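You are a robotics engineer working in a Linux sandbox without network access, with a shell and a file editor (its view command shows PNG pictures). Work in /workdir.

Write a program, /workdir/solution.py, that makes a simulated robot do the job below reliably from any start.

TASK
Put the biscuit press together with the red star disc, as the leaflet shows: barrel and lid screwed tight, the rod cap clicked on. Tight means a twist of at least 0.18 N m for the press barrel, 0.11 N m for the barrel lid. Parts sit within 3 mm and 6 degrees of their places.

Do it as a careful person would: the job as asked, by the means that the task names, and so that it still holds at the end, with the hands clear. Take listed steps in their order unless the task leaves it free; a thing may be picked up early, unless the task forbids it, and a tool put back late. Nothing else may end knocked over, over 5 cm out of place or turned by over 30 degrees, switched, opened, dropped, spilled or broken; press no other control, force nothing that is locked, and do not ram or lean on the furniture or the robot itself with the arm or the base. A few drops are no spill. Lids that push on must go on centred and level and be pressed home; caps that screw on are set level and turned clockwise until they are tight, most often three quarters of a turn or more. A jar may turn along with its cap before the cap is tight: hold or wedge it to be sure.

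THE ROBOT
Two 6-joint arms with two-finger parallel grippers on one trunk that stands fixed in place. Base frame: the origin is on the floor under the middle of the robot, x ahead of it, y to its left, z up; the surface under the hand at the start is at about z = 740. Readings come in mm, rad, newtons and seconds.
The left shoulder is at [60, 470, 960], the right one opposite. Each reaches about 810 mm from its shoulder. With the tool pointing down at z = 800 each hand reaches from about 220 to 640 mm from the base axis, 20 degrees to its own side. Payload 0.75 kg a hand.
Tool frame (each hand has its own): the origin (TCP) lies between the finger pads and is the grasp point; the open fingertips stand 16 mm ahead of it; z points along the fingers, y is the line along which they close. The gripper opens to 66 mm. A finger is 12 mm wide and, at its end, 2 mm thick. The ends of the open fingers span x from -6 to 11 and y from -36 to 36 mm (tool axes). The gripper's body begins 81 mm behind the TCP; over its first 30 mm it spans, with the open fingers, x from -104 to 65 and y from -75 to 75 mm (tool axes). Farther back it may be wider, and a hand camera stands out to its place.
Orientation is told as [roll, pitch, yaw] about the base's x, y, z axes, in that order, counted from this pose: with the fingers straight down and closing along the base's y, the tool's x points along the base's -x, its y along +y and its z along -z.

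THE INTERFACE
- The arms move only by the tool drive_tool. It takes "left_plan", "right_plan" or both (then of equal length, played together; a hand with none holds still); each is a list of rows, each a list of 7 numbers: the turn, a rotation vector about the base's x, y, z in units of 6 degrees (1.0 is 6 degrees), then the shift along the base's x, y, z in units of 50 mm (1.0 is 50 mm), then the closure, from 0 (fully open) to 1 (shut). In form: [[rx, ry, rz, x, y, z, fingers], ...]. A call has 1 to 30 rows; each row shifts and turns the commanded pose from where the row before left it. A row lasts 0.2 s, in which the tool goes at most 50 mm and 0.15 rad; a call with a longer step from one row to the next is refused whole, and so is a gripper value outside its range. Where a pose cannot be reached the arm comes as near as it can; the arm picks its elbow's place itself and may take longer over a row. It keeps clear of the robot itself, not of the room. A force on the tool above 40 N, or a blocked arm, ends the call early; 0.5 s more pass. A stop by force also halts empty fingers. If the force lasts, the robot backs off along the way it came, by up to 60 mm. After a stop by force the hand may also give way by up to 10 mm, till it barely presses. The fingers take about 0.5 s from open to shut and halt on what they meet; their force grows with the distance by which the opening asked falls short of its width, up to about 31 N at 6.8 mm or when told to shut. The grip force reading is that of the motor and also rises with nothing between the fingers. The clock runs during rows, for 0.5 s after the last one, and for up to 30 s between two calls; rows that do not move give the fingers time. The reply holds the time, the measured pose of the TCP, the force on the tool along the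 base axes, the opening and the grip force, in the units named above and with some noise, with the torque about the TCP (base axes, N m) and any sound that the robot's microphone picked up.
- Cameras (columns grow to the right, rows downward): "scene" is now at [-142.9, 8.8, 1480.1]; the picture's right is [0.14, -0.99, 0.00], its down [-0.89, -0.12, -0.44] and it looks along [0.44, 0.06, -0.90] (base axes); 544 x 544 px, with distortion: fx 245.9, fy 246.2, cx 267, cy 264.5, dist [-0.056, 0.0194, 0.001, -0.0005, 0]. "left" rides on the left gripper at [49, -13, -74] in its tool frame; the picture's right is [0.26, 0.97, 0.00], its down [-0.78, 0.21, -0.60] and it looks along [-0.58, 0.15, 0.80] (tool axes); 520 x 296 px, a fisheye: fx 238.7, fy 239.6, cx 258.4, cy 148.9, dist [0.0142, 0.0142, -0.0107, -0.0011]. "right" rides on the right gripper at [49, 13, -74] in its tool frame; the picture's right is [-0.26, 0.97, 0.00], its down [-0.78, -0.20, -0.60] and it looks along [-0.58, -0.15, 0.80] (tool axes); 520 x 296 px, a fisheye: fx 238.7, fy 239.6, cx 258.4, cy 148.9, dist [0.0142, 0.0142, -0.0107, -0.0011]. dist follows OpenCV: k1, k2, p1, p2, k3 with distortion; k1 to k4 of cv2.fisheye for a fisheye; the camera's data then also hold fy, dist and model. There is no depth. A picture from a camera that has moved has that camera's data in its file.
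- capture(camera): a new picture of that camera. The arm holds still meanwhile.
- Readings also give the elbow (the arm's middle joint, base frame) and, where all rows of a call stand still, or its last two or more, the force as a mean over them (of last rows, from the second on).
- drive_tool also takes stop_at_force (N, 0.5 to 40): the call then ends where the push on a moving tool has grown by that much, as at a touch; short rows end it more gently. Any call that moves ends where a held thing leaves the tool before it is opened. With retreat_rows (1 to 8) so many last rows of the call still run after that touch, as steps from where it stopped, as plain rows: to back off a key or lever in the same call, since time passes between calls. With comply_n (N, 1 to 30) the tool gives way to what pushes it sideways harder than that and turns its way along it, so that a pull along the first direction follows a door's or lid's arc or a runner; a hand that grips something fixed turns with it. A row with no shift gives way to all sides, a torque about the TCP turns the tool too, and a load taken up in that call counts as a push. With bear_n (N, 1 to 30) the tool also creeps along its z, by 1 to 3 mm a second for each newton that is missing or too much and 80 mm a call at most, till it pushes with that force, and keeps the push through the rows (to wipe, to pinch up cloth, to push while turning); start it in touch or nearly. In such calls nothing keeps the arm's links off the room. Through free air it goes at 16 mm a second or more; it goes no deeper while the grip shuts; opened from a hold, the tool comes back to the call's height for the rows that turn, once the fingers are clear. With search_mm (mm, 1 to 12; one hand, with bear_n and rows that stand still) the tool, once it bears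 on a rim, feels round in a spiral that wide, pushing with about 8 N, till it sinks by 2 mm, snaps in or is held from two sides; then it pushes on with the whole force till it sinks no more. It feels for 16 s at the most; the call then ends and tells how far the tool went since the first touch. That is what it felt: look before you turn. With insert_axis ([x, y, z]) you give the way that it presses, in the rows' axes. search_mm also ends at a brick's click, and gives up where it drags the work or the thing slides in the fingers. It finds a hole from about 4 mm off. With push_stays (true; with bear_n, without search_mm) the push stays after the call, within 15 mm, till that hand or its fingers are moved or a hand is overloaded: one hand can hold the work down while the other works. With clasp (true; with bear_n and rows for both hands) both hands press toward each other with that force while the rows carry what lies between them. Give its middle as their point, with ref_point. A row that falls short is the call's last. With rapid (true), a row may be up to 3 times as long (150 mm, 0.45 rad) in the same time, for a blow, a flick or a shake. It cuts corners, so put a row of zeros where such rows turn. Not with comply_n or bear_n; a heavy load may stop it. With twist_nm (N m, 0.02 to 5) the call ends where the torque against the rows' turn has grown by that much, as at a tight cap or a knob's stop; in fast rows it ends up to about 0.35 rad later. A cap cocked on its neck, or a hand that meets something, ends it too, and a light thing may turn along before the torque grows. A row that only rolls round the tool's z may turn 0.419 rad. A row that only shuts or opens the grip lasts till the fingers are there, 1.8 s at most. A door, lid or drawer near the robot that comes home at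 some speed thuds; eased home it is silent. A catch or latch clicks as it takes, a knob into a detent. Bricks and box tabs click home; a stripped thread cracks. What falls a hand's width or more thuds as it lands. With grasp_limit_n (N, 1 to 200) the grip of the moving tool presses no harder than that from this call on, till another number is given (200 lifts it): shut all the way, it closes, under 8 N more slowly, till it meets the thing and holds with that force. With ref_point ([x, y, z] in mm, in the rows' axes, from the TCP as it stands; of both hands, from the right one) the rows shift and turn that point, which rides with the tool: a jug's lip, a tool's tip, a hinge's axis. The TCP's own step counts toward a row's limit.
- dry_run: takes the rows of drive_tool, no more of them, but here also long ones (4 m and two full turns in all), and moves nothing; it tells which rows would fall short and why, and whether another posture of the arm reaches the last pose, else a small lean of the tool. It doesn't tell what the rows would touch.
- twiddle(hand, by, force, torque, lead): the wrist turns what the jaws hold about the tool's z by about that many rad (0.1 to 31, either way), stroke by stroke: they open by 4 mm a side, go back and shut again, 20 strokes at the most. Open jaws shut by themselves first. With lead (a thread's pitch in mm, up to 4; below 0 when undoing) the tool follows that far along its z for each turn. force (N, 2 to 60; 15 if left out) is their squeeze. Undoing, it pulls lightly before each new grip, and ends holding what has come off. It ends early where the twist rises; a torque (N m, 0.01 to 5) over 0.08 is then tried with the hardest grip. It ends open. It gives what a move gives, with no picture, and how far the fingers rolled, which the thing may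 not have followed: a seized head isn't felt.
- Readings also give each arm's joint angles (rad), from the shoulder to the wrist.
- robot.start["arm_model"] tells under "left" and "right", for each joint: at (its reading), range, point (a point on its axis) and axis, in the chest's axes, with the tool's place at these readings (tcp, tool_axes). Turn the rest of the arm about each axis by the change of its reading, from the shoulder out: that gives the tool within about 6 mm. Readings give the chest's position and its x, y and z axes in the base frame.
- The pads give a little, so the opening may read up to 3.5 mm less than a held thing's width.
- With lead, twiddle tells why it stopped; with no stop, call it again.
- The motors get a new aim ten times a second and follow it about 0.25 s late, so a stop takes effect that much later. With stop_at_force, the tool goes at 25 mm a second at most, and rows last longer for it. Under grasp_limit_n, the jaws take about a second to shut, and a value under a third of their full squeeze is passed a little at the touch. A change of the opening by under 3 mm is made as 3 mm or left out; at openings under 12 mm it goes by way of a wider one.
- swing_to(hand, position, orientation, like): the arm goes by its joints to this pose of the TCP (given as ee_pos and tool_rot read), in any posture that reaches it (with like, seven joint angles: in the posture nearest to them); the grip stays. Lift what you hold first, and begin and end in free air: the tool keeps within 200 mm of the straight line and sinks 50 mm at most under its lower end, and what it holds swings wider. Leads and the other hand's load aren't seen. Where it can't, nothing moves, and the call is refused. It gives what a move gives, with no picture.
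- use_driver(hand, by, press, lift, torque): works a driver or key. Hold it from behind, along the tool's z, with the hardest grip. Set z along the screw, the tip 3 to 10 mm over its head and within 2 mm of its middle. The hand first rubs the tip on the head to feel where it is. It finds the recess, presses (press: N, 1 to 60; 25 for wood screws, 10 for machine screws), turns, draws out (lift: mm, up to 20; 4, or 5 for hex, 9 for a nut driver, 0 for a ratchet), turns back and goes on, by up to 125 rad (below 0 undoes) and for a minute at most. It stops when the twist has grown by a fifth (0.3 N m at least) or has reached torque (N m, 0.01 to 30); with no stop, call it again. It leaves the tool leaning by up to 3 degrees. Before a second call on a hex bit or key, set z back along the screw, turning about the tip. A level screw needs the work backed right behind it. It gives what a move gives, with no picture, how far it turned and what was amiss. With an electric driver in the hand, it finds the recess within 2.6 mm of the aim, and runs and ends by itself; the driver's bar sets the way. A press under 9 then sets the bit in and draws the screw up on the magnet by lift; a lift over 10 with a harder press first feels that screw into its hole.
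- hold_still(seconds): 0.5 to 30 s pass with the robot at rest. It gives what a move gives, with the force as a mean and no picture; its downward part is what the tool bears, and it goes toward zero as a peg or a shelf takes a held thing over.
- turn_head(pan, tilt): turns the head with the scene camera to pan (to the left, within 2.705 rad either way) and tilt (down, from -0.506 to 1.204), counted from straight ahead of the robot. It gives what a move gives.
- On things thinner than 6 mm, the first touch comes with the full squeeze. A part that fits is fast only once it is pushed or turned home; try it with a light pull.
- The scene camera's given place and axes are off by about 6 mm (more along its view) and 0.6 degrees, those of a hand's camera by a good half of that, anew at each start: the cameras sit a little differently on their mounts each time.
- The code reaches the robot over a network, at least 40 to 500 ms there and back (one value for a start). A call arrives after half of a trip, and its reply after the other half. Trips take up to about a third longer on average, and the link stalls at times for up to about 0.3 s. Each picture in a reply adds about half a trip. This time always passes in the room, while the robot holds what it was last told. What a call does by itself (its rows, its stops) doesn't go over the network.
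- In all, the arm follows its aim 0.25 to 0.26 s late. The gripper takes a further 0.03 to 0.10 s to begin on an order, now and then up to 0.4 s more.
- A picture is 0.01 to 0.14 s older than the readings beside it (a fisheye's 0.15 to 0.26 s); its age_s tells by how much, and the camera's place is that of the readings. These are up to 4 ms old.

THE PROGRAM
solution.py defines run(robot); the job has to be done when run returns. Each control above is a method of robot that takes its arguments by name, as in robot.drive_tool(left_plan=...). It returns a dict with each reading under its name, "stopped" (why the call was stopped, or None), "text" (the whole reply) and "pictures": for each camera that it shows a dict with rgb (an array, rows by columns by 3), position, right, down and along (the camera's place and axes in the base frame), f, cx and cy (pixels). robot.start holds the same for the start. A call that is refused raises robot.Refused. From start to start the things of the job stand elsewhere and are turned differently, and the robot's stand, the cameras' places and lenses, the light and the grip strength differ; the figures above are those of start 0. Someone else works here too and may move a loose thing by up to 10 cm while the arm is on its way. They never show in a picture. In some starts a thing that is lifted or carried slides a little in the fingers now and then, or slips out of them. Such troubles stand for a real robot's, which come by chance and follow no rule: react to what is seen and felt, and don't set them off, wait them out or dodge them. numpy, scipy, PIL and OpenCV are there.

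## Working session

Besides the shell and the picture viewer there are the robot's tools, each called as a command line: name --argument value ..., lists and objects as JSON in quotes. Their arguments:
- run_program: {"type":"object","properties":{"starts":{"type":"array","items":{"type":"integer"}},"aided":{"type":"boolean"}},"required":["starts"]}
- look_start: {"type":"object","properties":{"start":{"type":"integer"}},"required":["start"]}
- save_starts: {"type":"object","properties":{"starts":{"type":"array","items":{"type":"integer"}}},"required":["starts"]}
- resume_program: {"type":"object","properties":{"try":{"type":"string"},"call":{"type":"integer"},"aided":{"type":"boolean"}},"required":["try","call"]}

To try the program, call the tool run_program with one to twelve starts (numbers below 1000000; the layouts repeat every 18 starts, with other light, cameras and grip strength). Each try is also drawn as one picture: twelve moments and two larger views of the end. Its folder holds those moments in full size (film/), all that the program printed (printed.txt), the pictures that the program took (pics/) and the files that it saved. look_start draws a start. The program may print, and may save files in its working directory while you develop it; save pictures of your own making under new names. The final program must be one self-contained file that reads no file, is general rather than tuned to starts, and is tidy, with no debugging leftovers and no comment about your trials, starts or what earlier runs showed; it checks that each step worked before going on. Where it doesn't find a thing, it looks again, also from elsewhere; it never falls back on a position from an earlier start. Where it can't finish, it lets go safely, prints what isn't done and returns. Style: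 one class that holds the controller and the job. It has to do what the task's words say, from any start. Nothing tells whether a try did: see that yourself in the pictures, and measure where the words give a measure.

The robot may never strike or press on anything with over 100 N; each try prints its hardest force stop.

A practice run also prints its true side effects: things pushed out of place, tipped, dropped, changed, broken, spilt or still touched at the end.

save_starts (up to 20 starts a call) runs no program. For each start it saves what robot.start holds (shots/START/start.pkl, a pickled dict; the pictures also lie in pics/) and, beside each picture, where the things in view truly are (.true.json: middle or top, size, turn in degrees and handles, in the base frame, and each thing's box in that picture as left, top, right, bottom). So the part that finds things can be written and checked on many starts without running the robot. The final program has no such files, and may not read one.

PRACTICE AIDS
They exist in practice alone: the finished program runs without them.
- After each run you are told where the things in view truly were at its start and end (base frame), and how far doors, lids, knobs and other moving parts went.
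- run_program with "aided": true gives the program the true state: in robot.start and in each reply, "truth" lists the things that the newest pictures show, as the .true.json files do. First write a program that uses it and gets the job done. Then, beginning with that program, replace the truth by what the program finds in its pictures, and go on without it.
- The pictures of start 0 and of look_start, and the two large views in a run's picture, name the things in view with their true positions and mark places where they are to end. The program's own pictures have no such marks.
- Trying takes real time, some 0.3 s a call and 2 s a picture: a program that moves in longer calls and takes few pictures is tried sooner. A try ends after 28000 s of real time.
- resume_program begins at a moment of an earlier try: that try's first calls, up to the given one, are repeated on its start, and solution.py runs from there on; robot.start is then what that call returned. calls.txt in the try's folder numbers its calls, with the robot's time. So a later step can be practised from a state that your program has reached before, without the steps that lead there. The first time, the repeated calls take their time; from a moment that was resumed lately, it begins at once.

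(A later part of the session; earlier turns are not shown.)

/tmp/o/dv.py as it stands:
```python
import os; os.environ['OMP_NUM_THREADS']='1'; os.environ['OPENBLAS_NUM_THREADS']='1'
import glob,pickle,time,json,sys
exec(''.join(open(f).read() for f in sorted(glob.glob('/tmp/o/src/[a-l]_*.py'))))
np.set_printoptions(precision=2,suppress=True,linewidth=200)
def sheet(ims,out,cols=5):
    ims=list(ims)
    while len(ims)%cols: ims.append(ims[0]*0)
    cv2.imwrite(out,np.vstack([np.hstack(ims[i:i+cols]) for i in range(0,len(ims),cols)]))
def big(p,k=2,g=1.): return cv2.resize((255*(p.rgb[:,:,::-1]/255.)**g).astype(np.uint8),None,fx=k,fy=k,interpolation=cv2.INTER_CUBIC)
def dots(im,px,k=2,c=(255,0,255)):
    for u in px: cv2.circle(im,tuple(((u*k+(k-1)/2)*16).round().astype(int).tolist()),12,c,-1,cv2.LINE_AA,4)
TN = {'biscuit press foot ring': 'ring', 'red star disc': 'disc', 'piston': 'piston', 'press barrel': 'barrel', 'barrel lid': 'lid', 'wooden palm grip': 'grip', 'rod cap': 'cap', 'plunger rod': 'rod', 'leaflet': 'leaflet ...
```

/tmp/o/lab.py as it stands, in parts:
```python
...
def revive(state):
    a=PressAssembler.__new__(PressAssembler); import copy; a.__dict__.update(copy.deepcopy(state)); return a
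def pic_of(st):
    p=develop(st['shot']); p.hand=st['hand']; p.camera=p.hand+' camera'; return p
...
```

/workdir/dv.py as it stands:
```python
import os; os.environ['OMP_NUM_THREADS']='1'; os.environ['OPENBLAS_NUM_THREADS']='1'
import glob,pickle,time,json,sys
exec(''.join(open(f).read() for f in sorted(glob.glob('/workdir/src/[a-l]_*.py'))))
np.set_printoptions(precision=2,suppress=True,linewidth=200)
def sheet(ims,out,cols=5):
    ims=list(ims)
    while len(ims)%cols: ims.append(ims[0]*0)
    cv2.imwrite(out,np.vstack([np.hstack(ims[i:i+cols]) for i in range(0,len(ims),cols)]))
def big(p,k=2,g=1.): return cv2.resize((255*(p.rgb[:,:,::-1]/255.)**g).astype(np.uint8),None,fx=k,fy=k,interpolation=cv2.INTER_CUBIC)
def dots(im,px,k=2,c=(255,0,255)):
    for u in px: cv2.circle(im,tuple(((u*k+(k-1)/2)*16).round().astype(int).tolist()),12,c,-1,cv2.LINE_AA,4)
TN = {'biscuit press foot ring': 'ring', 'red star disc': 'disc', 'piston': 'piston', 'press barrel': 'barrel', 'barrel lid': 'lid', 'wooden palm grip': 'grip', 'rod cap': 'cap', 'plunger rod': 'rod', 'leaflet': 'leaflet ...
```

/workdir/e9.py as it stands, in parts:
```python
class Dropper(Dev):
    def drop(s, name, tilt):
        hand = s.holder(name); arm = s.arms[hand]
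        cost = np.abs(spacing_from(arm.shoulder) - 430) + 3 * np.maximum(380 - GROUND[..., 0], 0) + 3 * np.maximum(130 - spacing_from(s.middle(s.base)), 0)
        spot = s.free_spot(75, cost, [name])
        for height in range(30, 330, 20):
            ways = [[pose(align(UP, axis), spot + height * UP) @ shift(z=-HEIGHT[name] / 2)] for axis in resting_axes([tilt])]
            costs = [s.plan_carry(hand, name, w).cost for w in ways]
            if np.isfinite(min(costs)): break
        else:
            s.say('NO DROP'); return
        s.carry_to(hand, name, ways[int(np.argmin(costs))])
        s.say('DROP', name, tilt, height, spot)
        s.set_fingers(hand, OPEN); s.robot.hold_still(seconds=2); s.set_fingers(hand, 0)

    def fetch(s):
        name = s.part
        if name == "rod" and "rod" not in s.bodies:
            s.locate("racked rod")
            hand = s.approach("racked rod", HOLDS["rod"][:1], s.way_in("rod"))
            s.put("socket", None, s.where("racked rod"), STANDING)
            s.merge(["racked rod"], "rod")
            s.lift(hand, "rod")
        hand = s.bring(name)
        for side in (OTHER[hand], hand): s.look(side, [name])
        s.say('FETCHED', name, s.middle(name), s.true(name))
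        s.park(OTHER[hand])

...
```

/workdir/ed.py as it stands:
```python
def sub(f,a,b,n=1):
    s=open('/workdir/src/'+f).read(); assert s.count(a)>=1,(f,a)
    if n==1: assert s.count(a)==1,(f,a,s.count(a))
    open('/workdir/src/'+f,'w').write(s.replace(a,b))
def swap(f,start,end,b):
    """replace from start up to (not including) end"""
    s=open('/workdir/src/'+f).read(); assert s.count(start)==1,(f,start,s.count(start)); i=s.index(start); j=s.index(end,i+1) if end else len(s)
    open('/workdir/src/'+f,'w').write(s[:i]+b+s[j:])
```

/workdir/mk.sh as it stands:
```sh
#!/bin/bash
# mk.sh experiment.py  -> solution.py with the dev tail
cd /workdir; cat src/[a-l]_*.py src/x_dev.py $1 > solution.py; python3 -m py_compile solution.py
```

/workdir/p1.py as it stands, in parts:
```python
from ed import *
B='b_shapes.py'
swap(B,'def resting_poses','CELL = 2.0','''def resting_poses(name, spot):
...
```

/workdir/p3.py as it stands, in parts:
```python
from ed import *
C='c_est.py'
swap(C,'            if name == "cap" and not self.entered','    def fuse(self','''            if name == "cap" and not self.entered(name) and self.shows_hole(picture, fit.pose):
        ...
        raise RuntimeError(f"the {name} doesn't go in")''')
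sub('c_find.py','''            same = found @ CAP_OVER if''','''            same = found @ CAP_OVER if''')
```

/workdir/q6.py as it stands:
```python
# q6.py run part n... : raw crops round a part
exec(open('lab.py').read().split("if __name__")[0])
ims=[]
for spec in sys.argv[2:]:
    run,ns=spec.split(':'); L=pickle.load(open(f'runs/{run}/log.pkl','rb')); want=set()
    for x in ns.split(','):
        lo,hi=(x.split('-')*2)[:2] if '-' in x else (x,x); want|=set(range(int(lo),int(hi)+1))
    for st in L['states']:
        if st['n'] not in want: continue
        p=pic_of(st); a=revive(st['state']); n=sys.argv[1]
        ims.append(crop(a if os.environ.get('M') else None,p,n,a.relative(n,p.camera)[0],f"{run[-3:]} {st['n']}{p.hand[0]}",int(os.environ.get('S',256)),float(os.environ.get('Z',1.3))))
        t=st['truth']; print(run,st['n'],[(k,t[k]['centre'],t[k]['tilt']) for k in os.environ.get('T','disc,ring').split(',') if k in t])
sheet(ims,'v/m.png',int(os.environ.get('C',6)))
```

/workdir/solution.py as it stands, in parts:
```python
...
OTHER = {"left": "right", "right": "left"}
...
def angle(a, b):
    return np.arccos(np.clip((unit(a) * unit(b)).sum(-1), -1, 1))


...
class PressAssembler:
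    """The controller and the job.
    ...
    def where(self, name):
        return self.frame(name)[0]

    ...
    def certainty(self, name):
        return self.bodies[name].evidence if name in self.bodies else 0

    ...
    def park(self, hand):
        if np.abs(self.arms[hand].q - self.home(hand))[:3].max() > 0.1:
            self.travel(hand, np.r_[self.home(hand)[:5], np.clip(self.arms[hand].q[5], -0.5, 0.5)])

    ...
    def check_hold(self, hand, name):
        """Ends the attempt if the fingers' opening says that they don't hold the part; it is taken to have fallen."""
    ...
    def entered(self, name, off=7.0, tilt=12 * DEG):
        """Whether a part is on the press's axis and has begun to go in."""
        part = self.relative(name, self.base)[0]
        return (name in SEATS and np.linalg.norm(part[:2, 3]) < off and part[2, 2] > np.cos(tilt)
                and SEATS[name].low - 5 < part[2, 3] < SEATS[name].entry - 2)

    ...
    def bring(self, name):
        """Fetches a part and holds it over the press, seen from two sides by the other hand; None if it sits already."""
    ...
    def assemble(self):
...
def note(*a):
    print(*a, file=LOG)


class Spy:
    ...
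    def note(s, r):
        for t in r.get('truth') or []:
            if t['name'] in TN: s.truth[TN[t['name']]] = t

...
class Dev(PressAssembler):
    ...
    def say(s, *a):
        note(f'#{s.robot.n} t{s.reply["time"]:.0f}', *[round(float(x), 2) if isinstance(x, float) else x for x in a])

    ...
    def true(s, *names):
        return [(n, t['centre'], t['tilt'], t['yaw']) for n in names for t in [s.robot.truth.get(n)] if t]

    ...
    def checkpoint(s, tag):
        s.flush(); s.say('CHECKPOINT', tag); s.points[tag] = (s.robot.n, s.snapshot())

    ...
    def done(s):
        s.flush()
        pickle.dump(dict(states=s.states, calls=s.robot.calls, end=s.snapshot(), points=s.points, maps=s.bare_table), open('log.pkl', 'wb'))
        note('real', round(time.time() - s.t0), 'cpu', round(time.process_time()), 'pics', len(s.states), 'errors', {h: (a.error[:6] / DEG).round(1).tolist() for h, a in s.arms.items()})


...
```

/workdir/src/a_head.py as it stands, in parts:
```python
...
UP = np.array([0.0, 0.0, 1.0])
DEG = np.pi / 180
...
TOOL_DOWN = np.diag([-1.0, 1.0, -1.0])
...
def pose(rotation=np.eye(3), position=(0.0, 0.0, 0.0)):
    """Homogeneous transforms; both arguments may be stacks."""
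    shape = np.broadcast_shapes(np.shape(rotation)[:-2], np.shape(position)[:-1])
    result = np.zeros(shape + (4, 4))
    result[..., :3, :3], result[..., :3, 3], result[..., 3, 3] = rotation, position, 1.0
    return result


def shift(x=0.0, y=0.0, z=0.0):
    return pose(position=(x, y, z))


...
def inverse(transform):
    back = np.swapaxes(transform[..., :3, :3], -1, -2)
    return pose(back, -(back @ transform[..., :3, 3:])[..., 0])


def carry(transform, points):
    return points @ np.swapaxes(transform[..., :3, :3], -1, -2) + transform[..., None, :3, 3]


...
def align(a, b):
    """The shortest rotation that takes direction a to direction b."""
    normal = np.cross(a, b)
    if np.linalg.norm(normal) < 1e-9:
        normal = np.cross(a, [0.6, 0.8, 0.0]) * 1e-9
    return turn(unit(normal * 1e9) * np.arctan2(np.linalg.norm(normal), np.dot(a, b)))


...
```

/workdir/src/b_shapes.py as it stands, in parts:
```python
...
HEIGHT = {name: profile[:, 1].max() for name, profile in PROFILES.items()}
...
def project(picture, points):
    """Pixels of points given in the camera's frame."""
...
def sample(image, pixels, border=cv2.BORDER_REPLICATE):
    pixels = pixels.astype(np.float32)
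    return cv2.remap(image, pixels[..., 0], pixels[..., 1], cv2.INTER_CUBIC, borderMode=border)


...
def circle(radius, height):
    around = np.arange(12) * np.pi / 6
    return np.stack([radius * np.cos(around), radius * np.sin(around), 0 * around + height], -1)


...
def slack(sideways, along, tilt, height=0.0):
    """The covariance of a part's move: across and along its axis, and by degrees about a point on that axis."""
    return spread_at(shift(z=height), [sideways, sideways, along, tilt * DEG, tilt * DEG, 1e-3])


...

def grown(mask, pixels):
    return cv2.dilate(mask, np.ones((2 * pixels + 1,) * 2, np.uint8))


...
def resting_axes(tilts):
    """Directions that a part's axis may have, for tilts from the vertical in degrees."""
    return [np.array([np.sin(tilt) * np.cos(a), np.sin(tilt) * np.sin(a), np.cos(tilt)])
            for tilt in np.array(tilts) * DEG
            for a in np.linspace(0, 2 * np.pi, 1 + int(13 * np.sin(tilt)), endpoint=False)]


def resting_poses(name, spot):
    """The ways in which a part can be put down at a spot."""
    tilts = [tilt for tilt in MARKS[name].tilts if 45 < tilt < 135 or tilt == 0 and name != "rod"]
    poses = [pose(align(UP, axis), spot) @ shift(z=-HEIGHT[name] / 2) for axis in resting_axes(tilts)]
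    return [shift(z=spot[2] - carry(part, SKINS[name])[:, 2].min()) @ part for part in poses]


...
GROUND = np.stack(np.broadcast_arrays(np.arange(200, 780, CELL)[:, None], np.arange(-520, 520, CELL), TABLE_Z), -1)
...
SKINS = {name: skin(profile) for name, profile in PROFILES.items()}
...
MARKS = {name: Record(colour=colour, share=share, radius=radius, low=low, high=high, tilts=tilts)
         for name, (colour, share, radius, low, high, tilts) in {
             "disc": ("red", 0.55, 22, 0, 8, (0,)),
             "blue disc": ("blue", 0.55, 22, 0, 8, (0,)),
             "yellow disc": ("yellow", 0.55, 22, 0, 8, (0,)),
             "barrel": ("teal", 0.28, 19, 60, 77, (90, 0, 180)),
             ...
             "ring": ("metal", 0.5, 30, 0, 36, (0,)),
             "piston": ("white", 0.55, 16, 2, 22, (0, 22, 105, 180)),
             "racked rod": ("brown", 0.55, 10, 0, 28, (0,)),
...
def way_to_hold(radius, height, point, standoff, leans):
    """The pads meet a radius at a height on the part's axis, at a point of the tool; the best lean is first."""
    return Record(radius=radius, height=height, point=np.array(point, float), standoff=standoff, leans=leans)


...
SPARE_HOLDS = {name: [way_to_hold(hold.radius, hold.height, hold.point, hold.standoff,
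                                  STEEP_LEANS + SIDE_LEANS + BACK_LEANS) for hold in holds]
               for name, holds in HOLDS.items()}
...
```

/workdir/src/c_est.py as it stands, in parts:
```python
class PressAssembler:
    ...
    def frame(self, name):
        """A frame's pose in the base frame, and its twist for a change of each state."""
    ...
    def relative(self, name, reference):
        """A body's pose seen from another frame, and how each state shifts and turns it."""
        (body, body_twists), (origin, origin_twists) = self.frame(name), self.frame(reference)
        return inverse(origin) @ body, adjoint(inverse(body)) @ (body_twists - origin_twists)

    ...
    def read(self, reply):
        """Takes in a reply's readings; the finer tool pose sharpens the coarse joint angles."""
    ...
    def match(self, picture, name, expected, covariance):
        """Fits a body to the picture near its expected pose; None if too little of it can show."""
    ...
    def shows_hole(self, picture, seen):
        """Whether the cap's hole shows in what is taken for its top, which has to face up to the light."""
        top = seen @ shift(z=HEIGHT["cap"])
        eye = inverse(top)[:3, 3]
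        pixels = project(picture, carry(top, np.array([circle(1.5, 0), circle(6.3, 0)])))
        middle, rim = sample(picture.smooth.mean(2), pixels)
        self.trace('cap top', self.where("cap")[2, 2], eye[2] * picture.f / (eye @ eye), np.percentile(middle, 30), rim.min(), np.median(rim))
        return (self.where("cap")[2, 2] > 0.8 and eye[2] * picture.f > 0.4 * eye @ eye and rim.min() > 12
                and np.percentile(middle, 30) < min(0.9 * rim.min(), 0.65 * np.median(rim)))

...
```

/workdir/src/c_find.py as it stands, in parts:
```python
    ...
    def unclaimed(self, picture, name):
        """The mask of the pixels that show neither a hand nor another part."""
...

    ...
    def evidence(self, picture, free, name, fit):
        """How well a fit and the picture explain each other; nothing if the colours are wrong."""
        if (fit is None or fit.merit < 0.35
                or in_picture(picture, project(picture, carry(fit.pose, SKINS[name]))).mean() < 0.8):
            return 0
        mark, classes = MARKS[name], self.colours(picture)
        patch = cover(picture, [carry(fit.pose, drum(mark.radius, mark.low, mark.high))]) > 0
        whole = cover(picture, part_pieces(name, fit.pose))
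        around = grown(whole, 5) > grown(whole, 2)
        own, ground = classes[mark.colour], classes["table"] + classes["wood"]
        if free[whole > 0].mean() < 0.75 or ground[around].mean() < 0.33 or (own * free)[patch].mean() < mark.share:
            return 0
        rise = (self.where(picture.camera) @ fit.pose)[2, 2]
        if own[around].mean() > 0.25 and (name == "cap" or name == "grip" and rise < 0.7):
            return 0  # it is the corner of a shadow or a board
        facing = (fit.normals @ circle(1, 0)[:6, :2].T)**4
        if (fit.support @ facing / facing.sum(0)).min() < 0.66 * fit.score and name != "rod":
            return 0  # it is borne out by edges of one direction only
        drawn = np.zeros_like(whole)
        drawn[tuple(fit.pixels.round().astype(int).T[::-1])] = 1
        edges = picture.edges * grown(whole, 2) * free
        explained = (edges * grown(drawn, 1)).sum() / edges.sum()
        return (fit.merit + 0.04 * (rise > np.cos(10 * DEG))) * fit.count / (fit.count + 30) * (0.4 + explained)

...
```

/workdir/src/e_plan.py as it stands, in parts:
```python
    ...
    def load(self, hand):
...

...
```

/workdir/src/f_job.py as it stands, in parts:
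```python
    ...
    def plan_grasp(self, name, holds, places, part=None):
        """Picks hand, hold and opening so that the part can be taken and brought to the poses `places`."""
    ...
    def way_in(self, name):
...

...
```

```bash
cd /workdir; for s in 90 95; do echo == $s; grep -E 'SETBACK|RESTAGE|FIND|STOPPED|ODD|real|DROP|FETCHED|GAVE|lies|plan |Error' runs/031_start$s/log.txt | cut -c1-190 | sed "s/array//g"; done
```

```text
== 90
#16 t82 plan ring left cost 0.1 lean 0 h 32 w 66.0 [-0.9  0.6  1.5 -0.   1.1 -1.2]
#38 t137 plan racked rod right cost 2.0 lean 24 h 140 w 26.6 [0.5 0.6 1.1 0.3 1.7 0.7]
#68 t212 FETCHED rod [306.2  29.6 987.2] [('rod', [304.0, 33.0, 986.0], 1, -150.0)]
#77 t242 DROP rod 90 50 [ 480. -378.  740.]
#83 t253 SETBACK fetch the rod isn't between the fingers
#83 t253 FIND rod
#88 t265    lies [('rod', [480.0, -373.0, 745.0], 90, -90.0)] (([ 479.3, -379.1,  750.9]), 90, np.float64(0.55))
#88 t265 plan rod right cost 6.7 lean 90 h 134 w 26.6 [0.2 0.3 2.  0.  0.8 0.2]
#113 t328 FETCHED rod [305.4  31.4 979.8] [('rod', [305.0, 32.0, 980.0], 6, -138.0)]
#114 t333 RESTAGE rod
#125 t376 plan lid right cost 0.6 lean -12 h 14 w 66.0 [0.8 0.7 1.4 0.  0.9 0. ]
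#155 t449 FETCHED lid [303.3  30.1 970.6] [('lid', [302.0, 34.0, 971.0], 0, 2.0)]
#162 t473 DROP lid 90 90 [ 574. -288.  740.]
#168 t483 SETBACK fetch the lid isn't between the fingers
#168 t483 FIND lid
#172 t493    lies [('lid', [583.0, -363.0, 750.0], 180, 6.0)] (([ 580.2, -368.1,  753.4]), 180, np.float64(0.63))
#172 t493 RESTAGE lid
#172 t493 plan lid right cost 10.8 lean 132 h 10 w 66.0 [ 0.6  0.8  1.5 -0.9  1.1  2.1]
#197 t579 plan lid right cost 1.2 lean -90 h 10 w 66.0 [ 0.1  0.3  2.   0.1  0.8 -1.3]
#203 t596 plan lid right cost 1.3 lean -90 h 10 w 66.0 [0.  0.3 1.9 0.1 0.9 1.8]
#206 t612 plan lid right cost 1.3 lean -90 h 10 w 66.0 [ 0.1  0.3  2.   0.   0.8 -1.3]
#209 t628 plan lid right cost 1.3 lean -90 h 10 w 66.0 [0.  0.4 1.8 0.1 1.  1.7]
#212 t644 SETBACK fetch the lid doesn't lie still
#212 t644 FIND lid
#215 t656    lies [('lid', [447.0, -439.0, 767.0], 90, -12.0)] (([ 446.5, -444.6,  769.6]), 90, np.float64(0.61))
#215 t656 plan lid right cost 1.0 lean -90 h 10 w 66.0 [ 0.1  0.3  1.9  0.1  1.  -1.4]
#217 t663 plan lid right cost 1.3 lean -90 h 10 w 66.0 [0.  0.4 1.7 0.1 1.1 1.7]
#220 t679 plan lid right cost 1.3 lean -90 h 10 w 66.0 [ 0.   0.4  1.8  0.1  1.1 -1.4]
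#223 t695 plan lid right cost 1.3 lean -90 h 10 w 66.0 [0.1 0.3 2.  0.  0.8 1.8]
#226 t712 SETBACK fetch the lid doesn't lie still
#226 t712 FIND lid
#229 t724    lies [('lid', [447.0, -439.0, 767.0], 90, -12.0)] (([ 446.8, -444.3,  770.1]), 90, np.float64(0.65))
#229 t724 plan lid right cost 1.0 lean -90 h 10 w 66.0 [ 0.1  0.3  2.   0.   0.8 -1.3]
#231 t730 plan lid right cost 1.3 lean -90 h 10 w 66.0 [0.  0.3 1.9 0.1 1.  1.8]
#234 t746 plan lid right cost 1.3 lean -90 h 10 w 66.0 [ 0.1  0.3  1.9  0.1  0.9 -1.3]
#237 t762 plan lid right cost 1.3 lean -90 h 10 w 66.0 [0.  0.3 2.  0.1 0.9 1.8]
#240 t778 SETBACK fetch the lid doesn't lie still
#240 t778 GAVE UP lid
#240 t778 plan piston left cost 3.1 lean -75 h 31 w 42 [-0.9  0.5  2.2 -1.3 -0.7  0.5]
#266 t852 FETCHED piston [302.3  25.1 908.1] [('piston', [302.0, 29.0, 905.0], 1, -169.0)]
#273 t874 DROP piston 90 30 [582. 414. 740.]
#279 t885 SETBACK fetch the piston isn't between the fingers
#279 t885 FIND piston
#282 t892    lies [('piston', [557.0, 364.0, 757.0], 110, -166.0)] (([561.2, 357.7, 761.7]), 111, np.float64(0.57))
#282 t892 RESTAGE piston
#282 t892 plan piston left cost 3.6 lean 105 h 6.5 w 60 [-0.2  0.7  1.2  0.1  1.3 -2.2]
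#304 t964 plan piston left cost 3.1 lean -90 h 31 w 42 [-0.1  0.7  1.5  0.1  1.4  0.3]
#332 t1043 FETCHED piston [301.9  25.6 906.3] [('piston', [302.0, 29.0, 903.0], 2, 172.0)]
#339 t1071 DROP piston 160 110 [582. 414. 740.]
#345 t1082 SETBACK fetch the piston isn't between the fingers
#345 t1082 FIND piston
#381 t1232    lies [('piston', [665.0, 276.0, 758.0], 103, 4.0)] (([671.1, 267.5, 760.5]), 99, np.float64(0.44))
#381 t1232 RESTAGE piston
#381 t1232 SETBACK fetch the piston can't be moved as it lies
#381 t1232 FIND piston
#383 t1267    lies [('piston', [665.0, 276.0, 758.0], 103, 4.0)] (([670.9, 268.1, 760.4]), 101, np.float64(0.42))
#383 t1267 RESTAGE piston
#383 t1267 SETBACK fetch the piston can't be moved as it lies
#383 t1267 FIND piston
#385 t1299    lies [('piston', [665.0, 276.0, 758.0], 103, 4.0)] (([671.2, 269.7, 760.3]), 102, np.float64(0.46))
#385 t1299 RESTAGE piston
#385 t1299 SETBACK fetch the piston can't be moved as it lies
#385 t1299 GAVE UP piston
#385 t1299 plan cap right cost 0.7 lean -12 h 10 w 40 [ 1.   0.6  1.6 -0.1  0.9  1. ]
#407 t1382 FETCHED cap [305.3  28.6 965.2] [('cap', [304.0, 33.0, 964.0], 2, 37.0)]
#414 t1407 DROP cap 90 90 [ 574. -288.  740.]
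#420 t1418 SETBACK fetch the cap isn't between the fingers
#420 t1418 FIND cap
#425 t1430    lies [('cap', [537.0, -308.0, 750.0], 86, 54.0)] (([ 533.8, -314.8,  756.6]), 88, np.float64(0.5))
#425 t1430 plan cap right cost 1.4 lean -90 h 8 w 40 [ 0.3  0.7  1.4 -0.   1.1  1. ]
#449 t1491 FETCHED cap [303.8  26.9 964.6] [('cap', [303.0, 30.0, 963.0], 1, -170.0)]
#455 t1512 DROP cap 165 110 [ 574. -288.  740.]
#461 t1523 SETBACK fetch the cap isn't between the fingers
#461 t1523 FIND cap
#464 t1531    lies [('cap', [570.0, -376.0, 750.0], 90, 10.0)] (([ 566.3, -380.6,  756.5]), 90, np.float64(0.5))
#464 t1531 plan cap right cost 1.6 lean -90 h 8 w 40 [0.2 0.6 1.5 0.1 0.9 1.5]
#489 t1594 FETCHED cap [302.3  27.6 966.4] [('cap', [302.0, 30.0, 965.0], 0, 154.0)]
#490 t1599 RESTAGE cap
#501 t1644 plan grip left cost 0.6 lean -12 h 14 w 66.0 [-1.1  0.8  1.1 -0.1  1.1  0.4]
#527 t1726 FETCHED grip [304.5  25.4 977.8] [('grip', [303.0, 28.0, 975.0], 1, -52.0)]
#534 t1754 DROP grip 90 90 [582. 414. 740.]
#540 t1764 SETBACK fetch the grip isn't between the fingers
#540 t1764 FIND grip
#546 t1791    lies [('grip', [651.0, 450.0, 761.0], 90, 20.0)] (([661. , 445.4, 764.6]), 85, np.float64(0.45))
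#546 t1791 plan grip left cost 1.9 lean -75 h 12 w 66.0 [ 0.   0.8  1.2 -0.1  0.9 -2. ]
#578 t1878 FETCHED grip [304.6  30.8 970.8] [('grip', [306.0, 34.0, 968.0], 3, 147.0)]
#579 t1884 RESTAGE grip
real 3044 cpu 671 pics 138 errors {'left': [-1.4, 0.3, -0.7, 1.9, -1.3, 2.6], 'right': [0.6, 0.2, -0.5, -3.5, 1.4, 3.0]}
== 95
#13 t42 plan ring left cost 0.5 lean -12 h 32 w 66.0 [-0.9  0.8  1.1  0.2  1.  -0.7]
#33 t81 plan racked rod right cost 0.9 lean 12 h 140 w 26.6 [0.3 0.6 1.1 0.2 1.6 1.1]
#58 t140 FETCHED rod [308.9  -2.9 983.6] [('rod', [310.0, -1.0, 978.0], 1, -130.0)]
#67 t174 DROP rod 90 70 [ 486. -414.  740.]
#73 t185 SETBACK fetch the rod isn't between the fingers
#73 t185 FIND rod
#101 t294    lies [('rod', [492.0, -408.0, 745.0], 90, -38.0)] (([ 483.5, -409.5,  753.1]), 90, np.float64(0.46))
#101 t294 plan rod right cost 6.4 lean -90 h 134 w 26.6 [-0.   0.4  1.8  0.1  1.   2.2]
#133 t376 FETCHED rod [306.1  -8.7 988.6] [('rod', [308.0, -8.0, 985.0], 1, -155.0)]
#134 t382 RESTAGE rod
#145 t422 plan lid right cost 0.5 lean -12 h 14 w 66.0 [ 0.6  0.8  1.2  0.1  1.  -0.2]
#173 t482 FETCHED lid [311.9   1.9 971.5] [('lid', [314.0, 3.0, 970.0], 1, 111.0)]
#178 t500 DROP lid 90 90 [ 614. -396.  740.]
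#184 t511 SETBACK fetch the lid isn't between the fingers
#184 t511 FIND lid
#187 t519    lies [('lid', [664.0, -368.0, 750.0], 0, -55.0)] (([ 658.1, -366.7,  754.7]), 0, np.float64(0.87))
#187 t519 plan lid right cost 1.3 lean -24 h 14 w 66.0 [ 0.1  0.7  1.4  0.1  0.7 -0.1]
#213 t581 FETCHED lid [314.    0.3 972. ] [('lid', [315.0, 2.0, 970.0], 1, -10.0)]
#216 t599 DROP lid 165 250 [ 614. -396.  740.]
#222 t610 SETBACK fetch the lid isn't between the fingers
#222 t610 FIND lid
#226 t623    lies [('lid', [576.0, -401.0, 750.0], 180, 72.0)] (([ 573.6, -400.3,  754.2]), 180, np.float64(0.65))
#226 t623 RESTAGE lid
#226 t623 plan lid right cost 10.6 lean 132 h 10 w 66.0 [-0.3  0.8  1.5  1.   1.1 -2.1]
#251 t706 plan lid right cost 1.2 lean -90 h 10 w 66.0 [-0.   0.3  2.   0.   0.9  1.4]
#278 t769 FETCHED lid [310.1  -0.3 970. ] [('lid', [311.0, -1.0, 968.0], 0, 86.0)]
#279 t774 RESTAGE lid
#291 t819 plan piston left cost 0.1 lean -12 h 31 w 42 [-0.6  0.5  1.6  0.1  0.8 -0.1]
#319 t897 FETCHED piston [312.9   0.1 906.7] [('piston', [314.0, 0.0, 905.0], 1, -120.0)]
  #323 drive_tool STOPPED stopped in row 28 (left hand): the held thing left the tool; the commanded pose is now the measured one | time: 914.2 left_ee_pos: [557.8, 258.6, 875.5] left_tool_r
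#323 t914 DROP FAILED the left arm was stopped on its way
#326 t919 SETBACK fetch the piston isn't between the fingers
#326 t919 FIND piston
#329 t927    lies [('piston', [585.0, 203.0, 757.0], 110, -76.0)] (([580.2, 207.5, 762. ]), 109, np.float64(0.43))
#329 t927 RESTAGE piston
#329 t927 plan piston left cost 3.2 lean -105 h 6.5 w 60 [-0.4  0.7  1.3 -0.3  0.9 -0.6]
#358 t1012 plan piston left cost 2.4 lean -90 h 31 w 42 [-0.1  0.7  1.5  0.   1.3 -0.1]
#385 t1079 FETCHED piston [311.6   1.3 906.3] [('piston', [313.0, 1.0, 903.0], 2, -136.0)]
#391 t1100 DROP piston 160 110 [650. 416. 740.]
#397 t1112 SETBACK fetch the piston isn't between the fingers
#397 t1112 FIND piston
#404 t1134    lies [('piston', [693.0, 274.0, 757.0], 110, -113.0)] (([689.2, 277.1, 763.4]), 110, np.float64(0.51))
#404 t1134 RESTAGE piston
#404 t1134 plan piston left cost 6.1 lean 120 h 6.5 w 60 [-0.3  0.9  1.1 -0.   0.8 -1.8]
#434 t1217 plan piston left cost 3.1 lean -90 h 31 w 42 [-0.3  0.6  1.5  0.2  1.3  0.6]
#466 t1301 FETCHED piston [314.1  -0.2 907. ] [('piston', [315.0, 0.0, 904.0], 2, 97.0)]
#468 t1307 RESTAGE piston
#480 t1354 plan cap right cost 0.6 lean -12 h 10 w 40 [ 0.6  0.3  2.  -0.1  0.7  0.8]
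#506 t1414 FETCHED cap [312.6  -1.4 963.9] [('cap', [313.0, 0.0, 963.0], 8, -62.0)]
  #510 drive_tool STOPPED stopped in row 22 (right hand): the held thing left the tool; the commanded pose is now the measured one | time: 1429.2 left_ee_pos: [256.6, 364.7, 1059.3] left_too
#510 t1429 DROP FAILED the right arm was stopped on its way
#513 t1434 SETBACK fetch the cap isn't between the fingers
#513 t1434 FIND cap
#516 t1441    lies [('cap', [507.0, -173.0, 758.0], 86, 89.0)] (([ 507.9, -172.8,  757.4]), 94, np.float64(0.57))
#516 t1441 plan cap right cost 2.3 lean 90 h 8 w 40 [ 0.5  0.8  1.2  0.2  1.2 -2.7]
#539 t1501 FETCHED cap [314.9  -2.5 970. ] [('cap', [315.0, -3.0, 968.0], 179, -120.0)]
#545 t1523 DROP cap 165 70 [ 616. -396.  740.]
#551 t1534 SETBACK fetch the cap isn't between the fingers
#551 t1534 FIND cap
#556 t1545    lies [('cap', [574.0, -405.0, 748.0], 180, -45.0)] (([ 570.9, -403.3,  756. ]), 175, np.float64(0.49))
#556 t1545 RESTAGE cap
#556 t1545 SETBACK fetch the cap can't be moved as it lies
#556 t1545 FIND cap
#558 t1577    lies [('cap', [574.0, -405.0, 748.0], 180, -45.0)] (([ 572.6, -403.3,  753.8]), 177, np.float64(0.53))
#558 t1577 RESTAGE cap
#558 t1577 SETBACK fetch the cap can't be moved as it lies
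#558 t1577 FIND cap
#560 t1608    lies [('cap', [574.0, -405.0, 748.0], 180, -45.0)] (([ 574.5, -402.7,  751.4]), 176, np.float64(0.53))
#560 t1608 RESTAGE cap
#560 t1608 SETBACK fetch the cap can't be moved as it lies
#560 t1608 GAVE UP cap
#560 t1608 plan grip right cost 0.5 lean -12 h 14 w 66.0 [ 0.5  0.4  1.9 -0.   0.6  0.1]
#580 t1700 FETCHED grip [315.9  -1.6 965.8] [('grip', [316.0, -1.0, 965.0], 0, 40.0)]
#583 t1716 DROP grip 90 90 [456.  24. 740.]
#589 t1726 SETBACK fetch the grip isn't between the fingers
#589 t1726 FIND grip
#598 t1776    lies [('grip', [455.0, 24.0, 825.0], 90, 12.0)] (([481.8, 113.5, 753.9]), 6, np.float64(0.43))
#598 t1776 plan grip left cost 0.5 lean -12 h 14 w 66.0 [-0.9  0.7  1.3  0.4  0.9 -1.2]
#631 t1885 FETCHED grip [311.2   2.4 955.8] [('grip', [312.0, 2.0, 955.0], 177, -175.0)]
#633 t1893 RESTAGE grip
real 3214 cpu 737 pics 145 errors {'left': [1.7, -0.4, -0.1, -3.4, 1.8, 1.4], 'right': [1.0, -0.2, 0.0, -1.9, -0.6, -1.4]}
```

```bash
cd /workdir && sed -n '/#196 /,/#226 /p' runs/031_start90/log.txt | cut -c1-170; T=lid S=300 C=5 Z=1.5 M=1 python3 q6.py lid 031_start90:196-226 >/dev/null; cp v/m.png v/a.png; T=lid S=300 C=5 Z=1.5 python3 q6.py lid 031_start90:196-226 >/dev/null
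```

```text
(no output)
```

View /workdir/v/m.png

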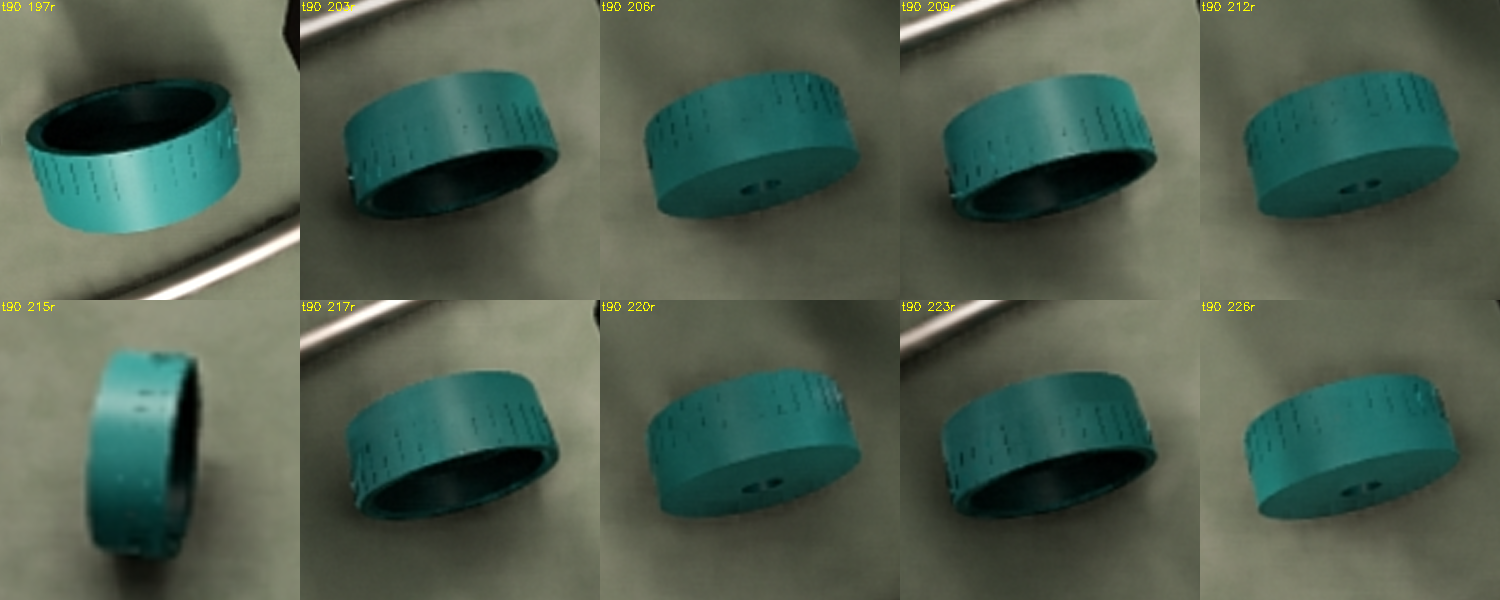

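```bash
cd /workdir && grep -E '^#(19[4-9]|20[0-9]|21[0-9]) ' runs/031_start90/log.txt | cut -c1-150; cat > t12.py <<'E'
exec(open('lab.py').read().split("if __name__")[0])
L=pickle.load(open('runs/031_start90/log.pkl','rb'))
for st in L['states']:
    if st['n'] in (197,203,206,209,212,215):
        p=pic_of(st); a=revive(st['state']); a.trace=lambda *x:0
        free=a.unclaimed(p,'lid'); T=a.relative('lid',p.camera)[0]; out=[]
        for flip in (np.eye(4),pose(TOOL_DOWN,20*UP)):
            f=a.match(p,'lid',T@flip,slack(3,3,4,10))
            eye=inverse(f.pose)[:3,3]
            out.append(f"{'top' if eye[2]>20 else 'open' if eye[2]<0 else 'side'} score {f.score:.2f}/{f.count} ev {a.evidence(p,free,'lid',f):.2f}")
        print(st['n'],out)
E
python3 t12.py
```

```text
#197 t579 r lid 0.51/381 d4.3,0.3 s3
#197 t579 plan lid right cost 1.2 lean -90 h 10 w 66.0 [ 0.1  0.3  2.   0.1  0.8 -1.3]
#203 t596 detected lid 0.49 [ 448.  -435.9  768.8] tilt 90
#203 t596 plan lid right cost 1.3 lean -90 h 10 w 66.0 [0.  0.3 1.9 0.1 0.9 1.8]
#205 t612 r lid 0.58/244 d0.0,0.0 s0
#206 t612 detected lid 0.55 [ 444.3 -454.2  769.6] tilt 90
#206 t612 plan lid right cost 1.3 lean -90 h 10 w 66.0 [ 0.1  0.3  2.   0.   0.8 -1.3]
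#208 t628 r lid 0.58/246 d0.0,0.0 s0
#209 t628 detected lid 0.45 [ 448.4 -436.   769.6] tilt 90
#209 t628 plan lid right cost 1.3 lean -90 h 10 w 66.0 [0.  0.4 1.8 0.1 1.  1.7]
#211 t644 r lid 0.56/244 d0.0,0.0 s0
#212 t644 detected lid 0.57 [ 444.5 -454.5  769.8] tilt 90
#212 t644 r lid 0.61/244 d0.0,0.0 s0
#212 t644 SETBACK fetch the lid doesn't lie still
#212 t644 FIND lid
#215 t656    lies [('lid', [447.0, -439.0, 767.0], 90, -12.0)] (array([ 446.5, -444.6,  769.6]), 90, np.float64(0.61))
#215 t656 plan lid right cost 1.0 lean -90 h 10 w 66.0 [ 0.1  0.3  1.9  0.1  1.  -1.4]
#217 t663 detected lid 0.45 [ 449.1 -436.1  769.6] tilt 90
#217 t663 plan lid right cost 1.3 lean -90 h 10 w 66.0 [0.  0.4 1.7 0.1 1.1 1.7]
#219 t679 r lid 0.56/249 d0.0,0.0 s0
197 ['open score 0.51/381 ev 0.41', 'top score 0.67/276 ev 0.52']
203 ['open score 0.43/336 ev 0.37', 'top score 0.58/244 ev 0.48']
206 ['open score 0.40/338 ev 0.37', 'top score 0.59/246 ev 0.55']
209 ['open score 0.43/333 ev 0.35', 'top score 0.57/244 ev 0.46']
212 ['open score 0.41/335 ev 0.37', 'top score 0.61/243 ev 0.57']
215 ['open score 0.61/195 ev 0.55', 'top score 0.59/142 ev 0.51']
```

```bash
cd /workdir && cat > p4.py <<'E'
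from ed import *
B='b_shapes.py'
sub(B,'''def grown(mask''','''def shades(picture, top, radii):
    """The brightness round circles on a face whose pose is given in the camera's frame."""
    return sample(picture.smooth.mean(2), project(picture, carry(top, np.array([circle(r, 0) for r in radii]))))


def grown(mask''')
sub('c_est.py','''        pixels = project(picture, carry(top, np.array([circle(1.5, 0), circle(6.3, 0)])))
        middle, rim = sample(picture.smooth.mean(2), pixels)
''','''        middle, rim = shades(picture, top, (1.5, 6.3))
''')
sub('c_find.py','''            return 0  # it is the corner of a shadow or a board
''','''            return 0  # it is the corner of a shadow or a board
        top = fit.pose @ shift(z=HEIGHT[name])
        if name == "lid" and abs(rise) < 0.5 and inverse(top)[2, 3] > 0:
            middle, rim = np.median(shades(picture, top, (14, 26)), axis=1)
            if middle < 0.65 * rim:
                return 0  # what is taken for its top is its mouth
''')
E
python3 p4.py; python3 t12.py; cat > t13.py <<'E'
exec(open('lab.py').read().split("if __name__")[0])
L=pickle.load(open('runs/031_start95/log.pkl','rb'))
a=revive(L['points']['setback556'][1]); a.bare_table=L['maps']; a.trace=lambda *x:0
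name='cap'; places=a.way_in(name)
print('take only',a.plan_grasp(name,SPARE_HOLDS[name],[]).cost)
for lean in (120,132,138,144,150,156,-120,-132,-138,-144,-150,-156):
    print(lean,[round(a.plan_grasp(name,[way_to_hold(10,h,(3.5,0,z),18,(lean,))],[]).cost,1) for h,z in ((8,12),(6,12),(8,9))])
spot=np.array([450,-380,740.])
for tilt in (90,100,110,120):
    best=[]
    for axis in resting_axes([tilt]):
        part=pose(align(UP,axis),spot)@shift(z=-8); rest=shift(z=740-carry(part,SKINS[name])[:,2].min())@part
        p=a.plan_grasp(name,SPARE_HOLDS[name],[shift(z=35)@rest,rest]); best.append((round(p.cost,1),round(p.lean/DEG)))
    print(tilt,min(best))
E
python3 t13.py
```

```text
197 ['open score 0.51/381 ev 0.41', 'top score 0.67/276 ev 0.00']
203 ['open score 0.43/336 ev 0.37', 'top score 0.58/244 ev 0.00']
206 ['open score 0.40/338 ev 0.37', 'top score 0.59/246 ev 0.55']
209 ['open score 0.43/333 ev 0.35', 'top score 0.57/244 ev 0.00']
212 ['open score 0.41/335 ev 0.37', 'top score 0.61/243 ev 0.57']
215 ['open score 0.61/195 ev 0.55', 'top score 0.59/142 ev 0.00']
take only 10.172070788819997
120 [np.float64(inf), np.float64(inf), np.float64(inf)]
132 [np.float64(1.7), np.float64(1.2), np.float64(inf)]
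138 [np.float64(1.6), np.float64(1.1), np.float64(inf)]
144 [np.float64(1.4), np.float64(1.0), np.float64(inf)]
150 [np.float64(1.3), np.float64(0.9), np.float64(inf)]
156 [np.float64(1.2), np.float64(0.8), np.float64(inf)]
-120 [np.float64(inf), np.float64(inf), np.float64(inf)]
-132 [np.float64(inf), np.float64(inf), np.float64(inf)]
-138 [np.float64(5.9), np.float64(1.6), np.float64(inf)]
-144 [np.float64(1.4), np.float64(0.9), np.float64(inf)]
-150 [np.float64(1.3), np.float64(0.9), np.float64(inf)]
-156 [np.float64(1.2), np.float64(0.8), np.float64(inf)]
90 (np.float64(inf), 0)
100 (np.float64(11.1), 132)
110 (np.float64(11.1), 132)
120 (np.float64(10.7), 132)
```

```bash
cd /workdir && cat > p5.py <<'E'
from ed import *
B='b_shapes.py'
sub(B,'''    tilts = [tilt for tilt in MARKS[name].tilts if 45 < tilt < 135 or tilt == 0 and name != "rod"]
''','''    tilts = {"barrel": (0, 90), "lid": (0, 90), "piston": (0, 110), "cap": (0, 102), "rod": (90,)}.get(name, (0,))
''')
sub(B,'(0, 22, 105, 180)','(0, 22, 108, 180)')
E
python3 p5.py
cat > final.py <<'E'
import glob,re
s=''.join(open(f).read() for f in sorted(glob.glob('/workdir/src/[a-l]_*.py')))
s=''.join(l for l in s.splitlines(True) if not re.match(r"\s*(self\.trace\(|self\.last_fit = |fit\.surprise = )",l))
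s+='''

def run(robot):
    PressAssembler(robot).assemble()
'''
open('/workdir/solution.py','w').write(s); compile(s,'solution.py','exec')
print(len(s.splitlines()),'lines; longest',max(map(len,s.splitlines())))
E
python3 final.py; python3 -m pyflakes solution.py 2>&1 | head
python3 - <<'E'
s=open('/workdir/e9.py').read()
s=s[:s.index('    def fetch(s)')]+'''    def bring(s, name):
        hand = super().bring(name)
        if hand and name in s.todo and not s.entered(name):
            s.todo.remove(name); s.park(OTHER[hand])
            s.drop(name, 90); s.checkpoint('drop ' + name); s.check_hold(hand, name)
        return hand

    def find_loose(s, name):
        try: super().find_loose(name)
        finally: s.say('   lies', s.true(name), name in s.bodies and (s.middle(name), round(angle(s.where(name)[:3, 2], UP) / DEG), round(s.certainty(name), 2)))


def run(robot):
    a = Dropper(robot)
    rng = np.random.default_rng(int(abs(sum(robot.start['left_ee_pos']) * 1000 + robot.start['left_ft_force'][0] * 77)))
    a.todo = [str(n) for n in rng.choice(['piston', 'rod', 'lid', 'grip', 'cap', 'barrel', 'disc'], 2, replace=False, p=np.array([3, 4, 3, 3, 1, 1, 1]) / 16)]
    note('TODO DROP', a.todo)
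    try:
        a.assemble()
    except Exception:
        note(traceback.format_exc()); print('CRASH')
    a.done()
'''
s=s.replace("3 * np.maximum(380 - GROUND[..., 0], 0)","3 * np.maximum(360 - GROUND[..., 0], 0) + np.maximum(GROUND[..., 0] - 450, 0)")
open('/workdir/e10.py','w').write(s)
E
./mk.sh e10.py; cp -r src old/src_032
```

```text
1976 lines; longest 121
python3.13: No module named pyflakes
```

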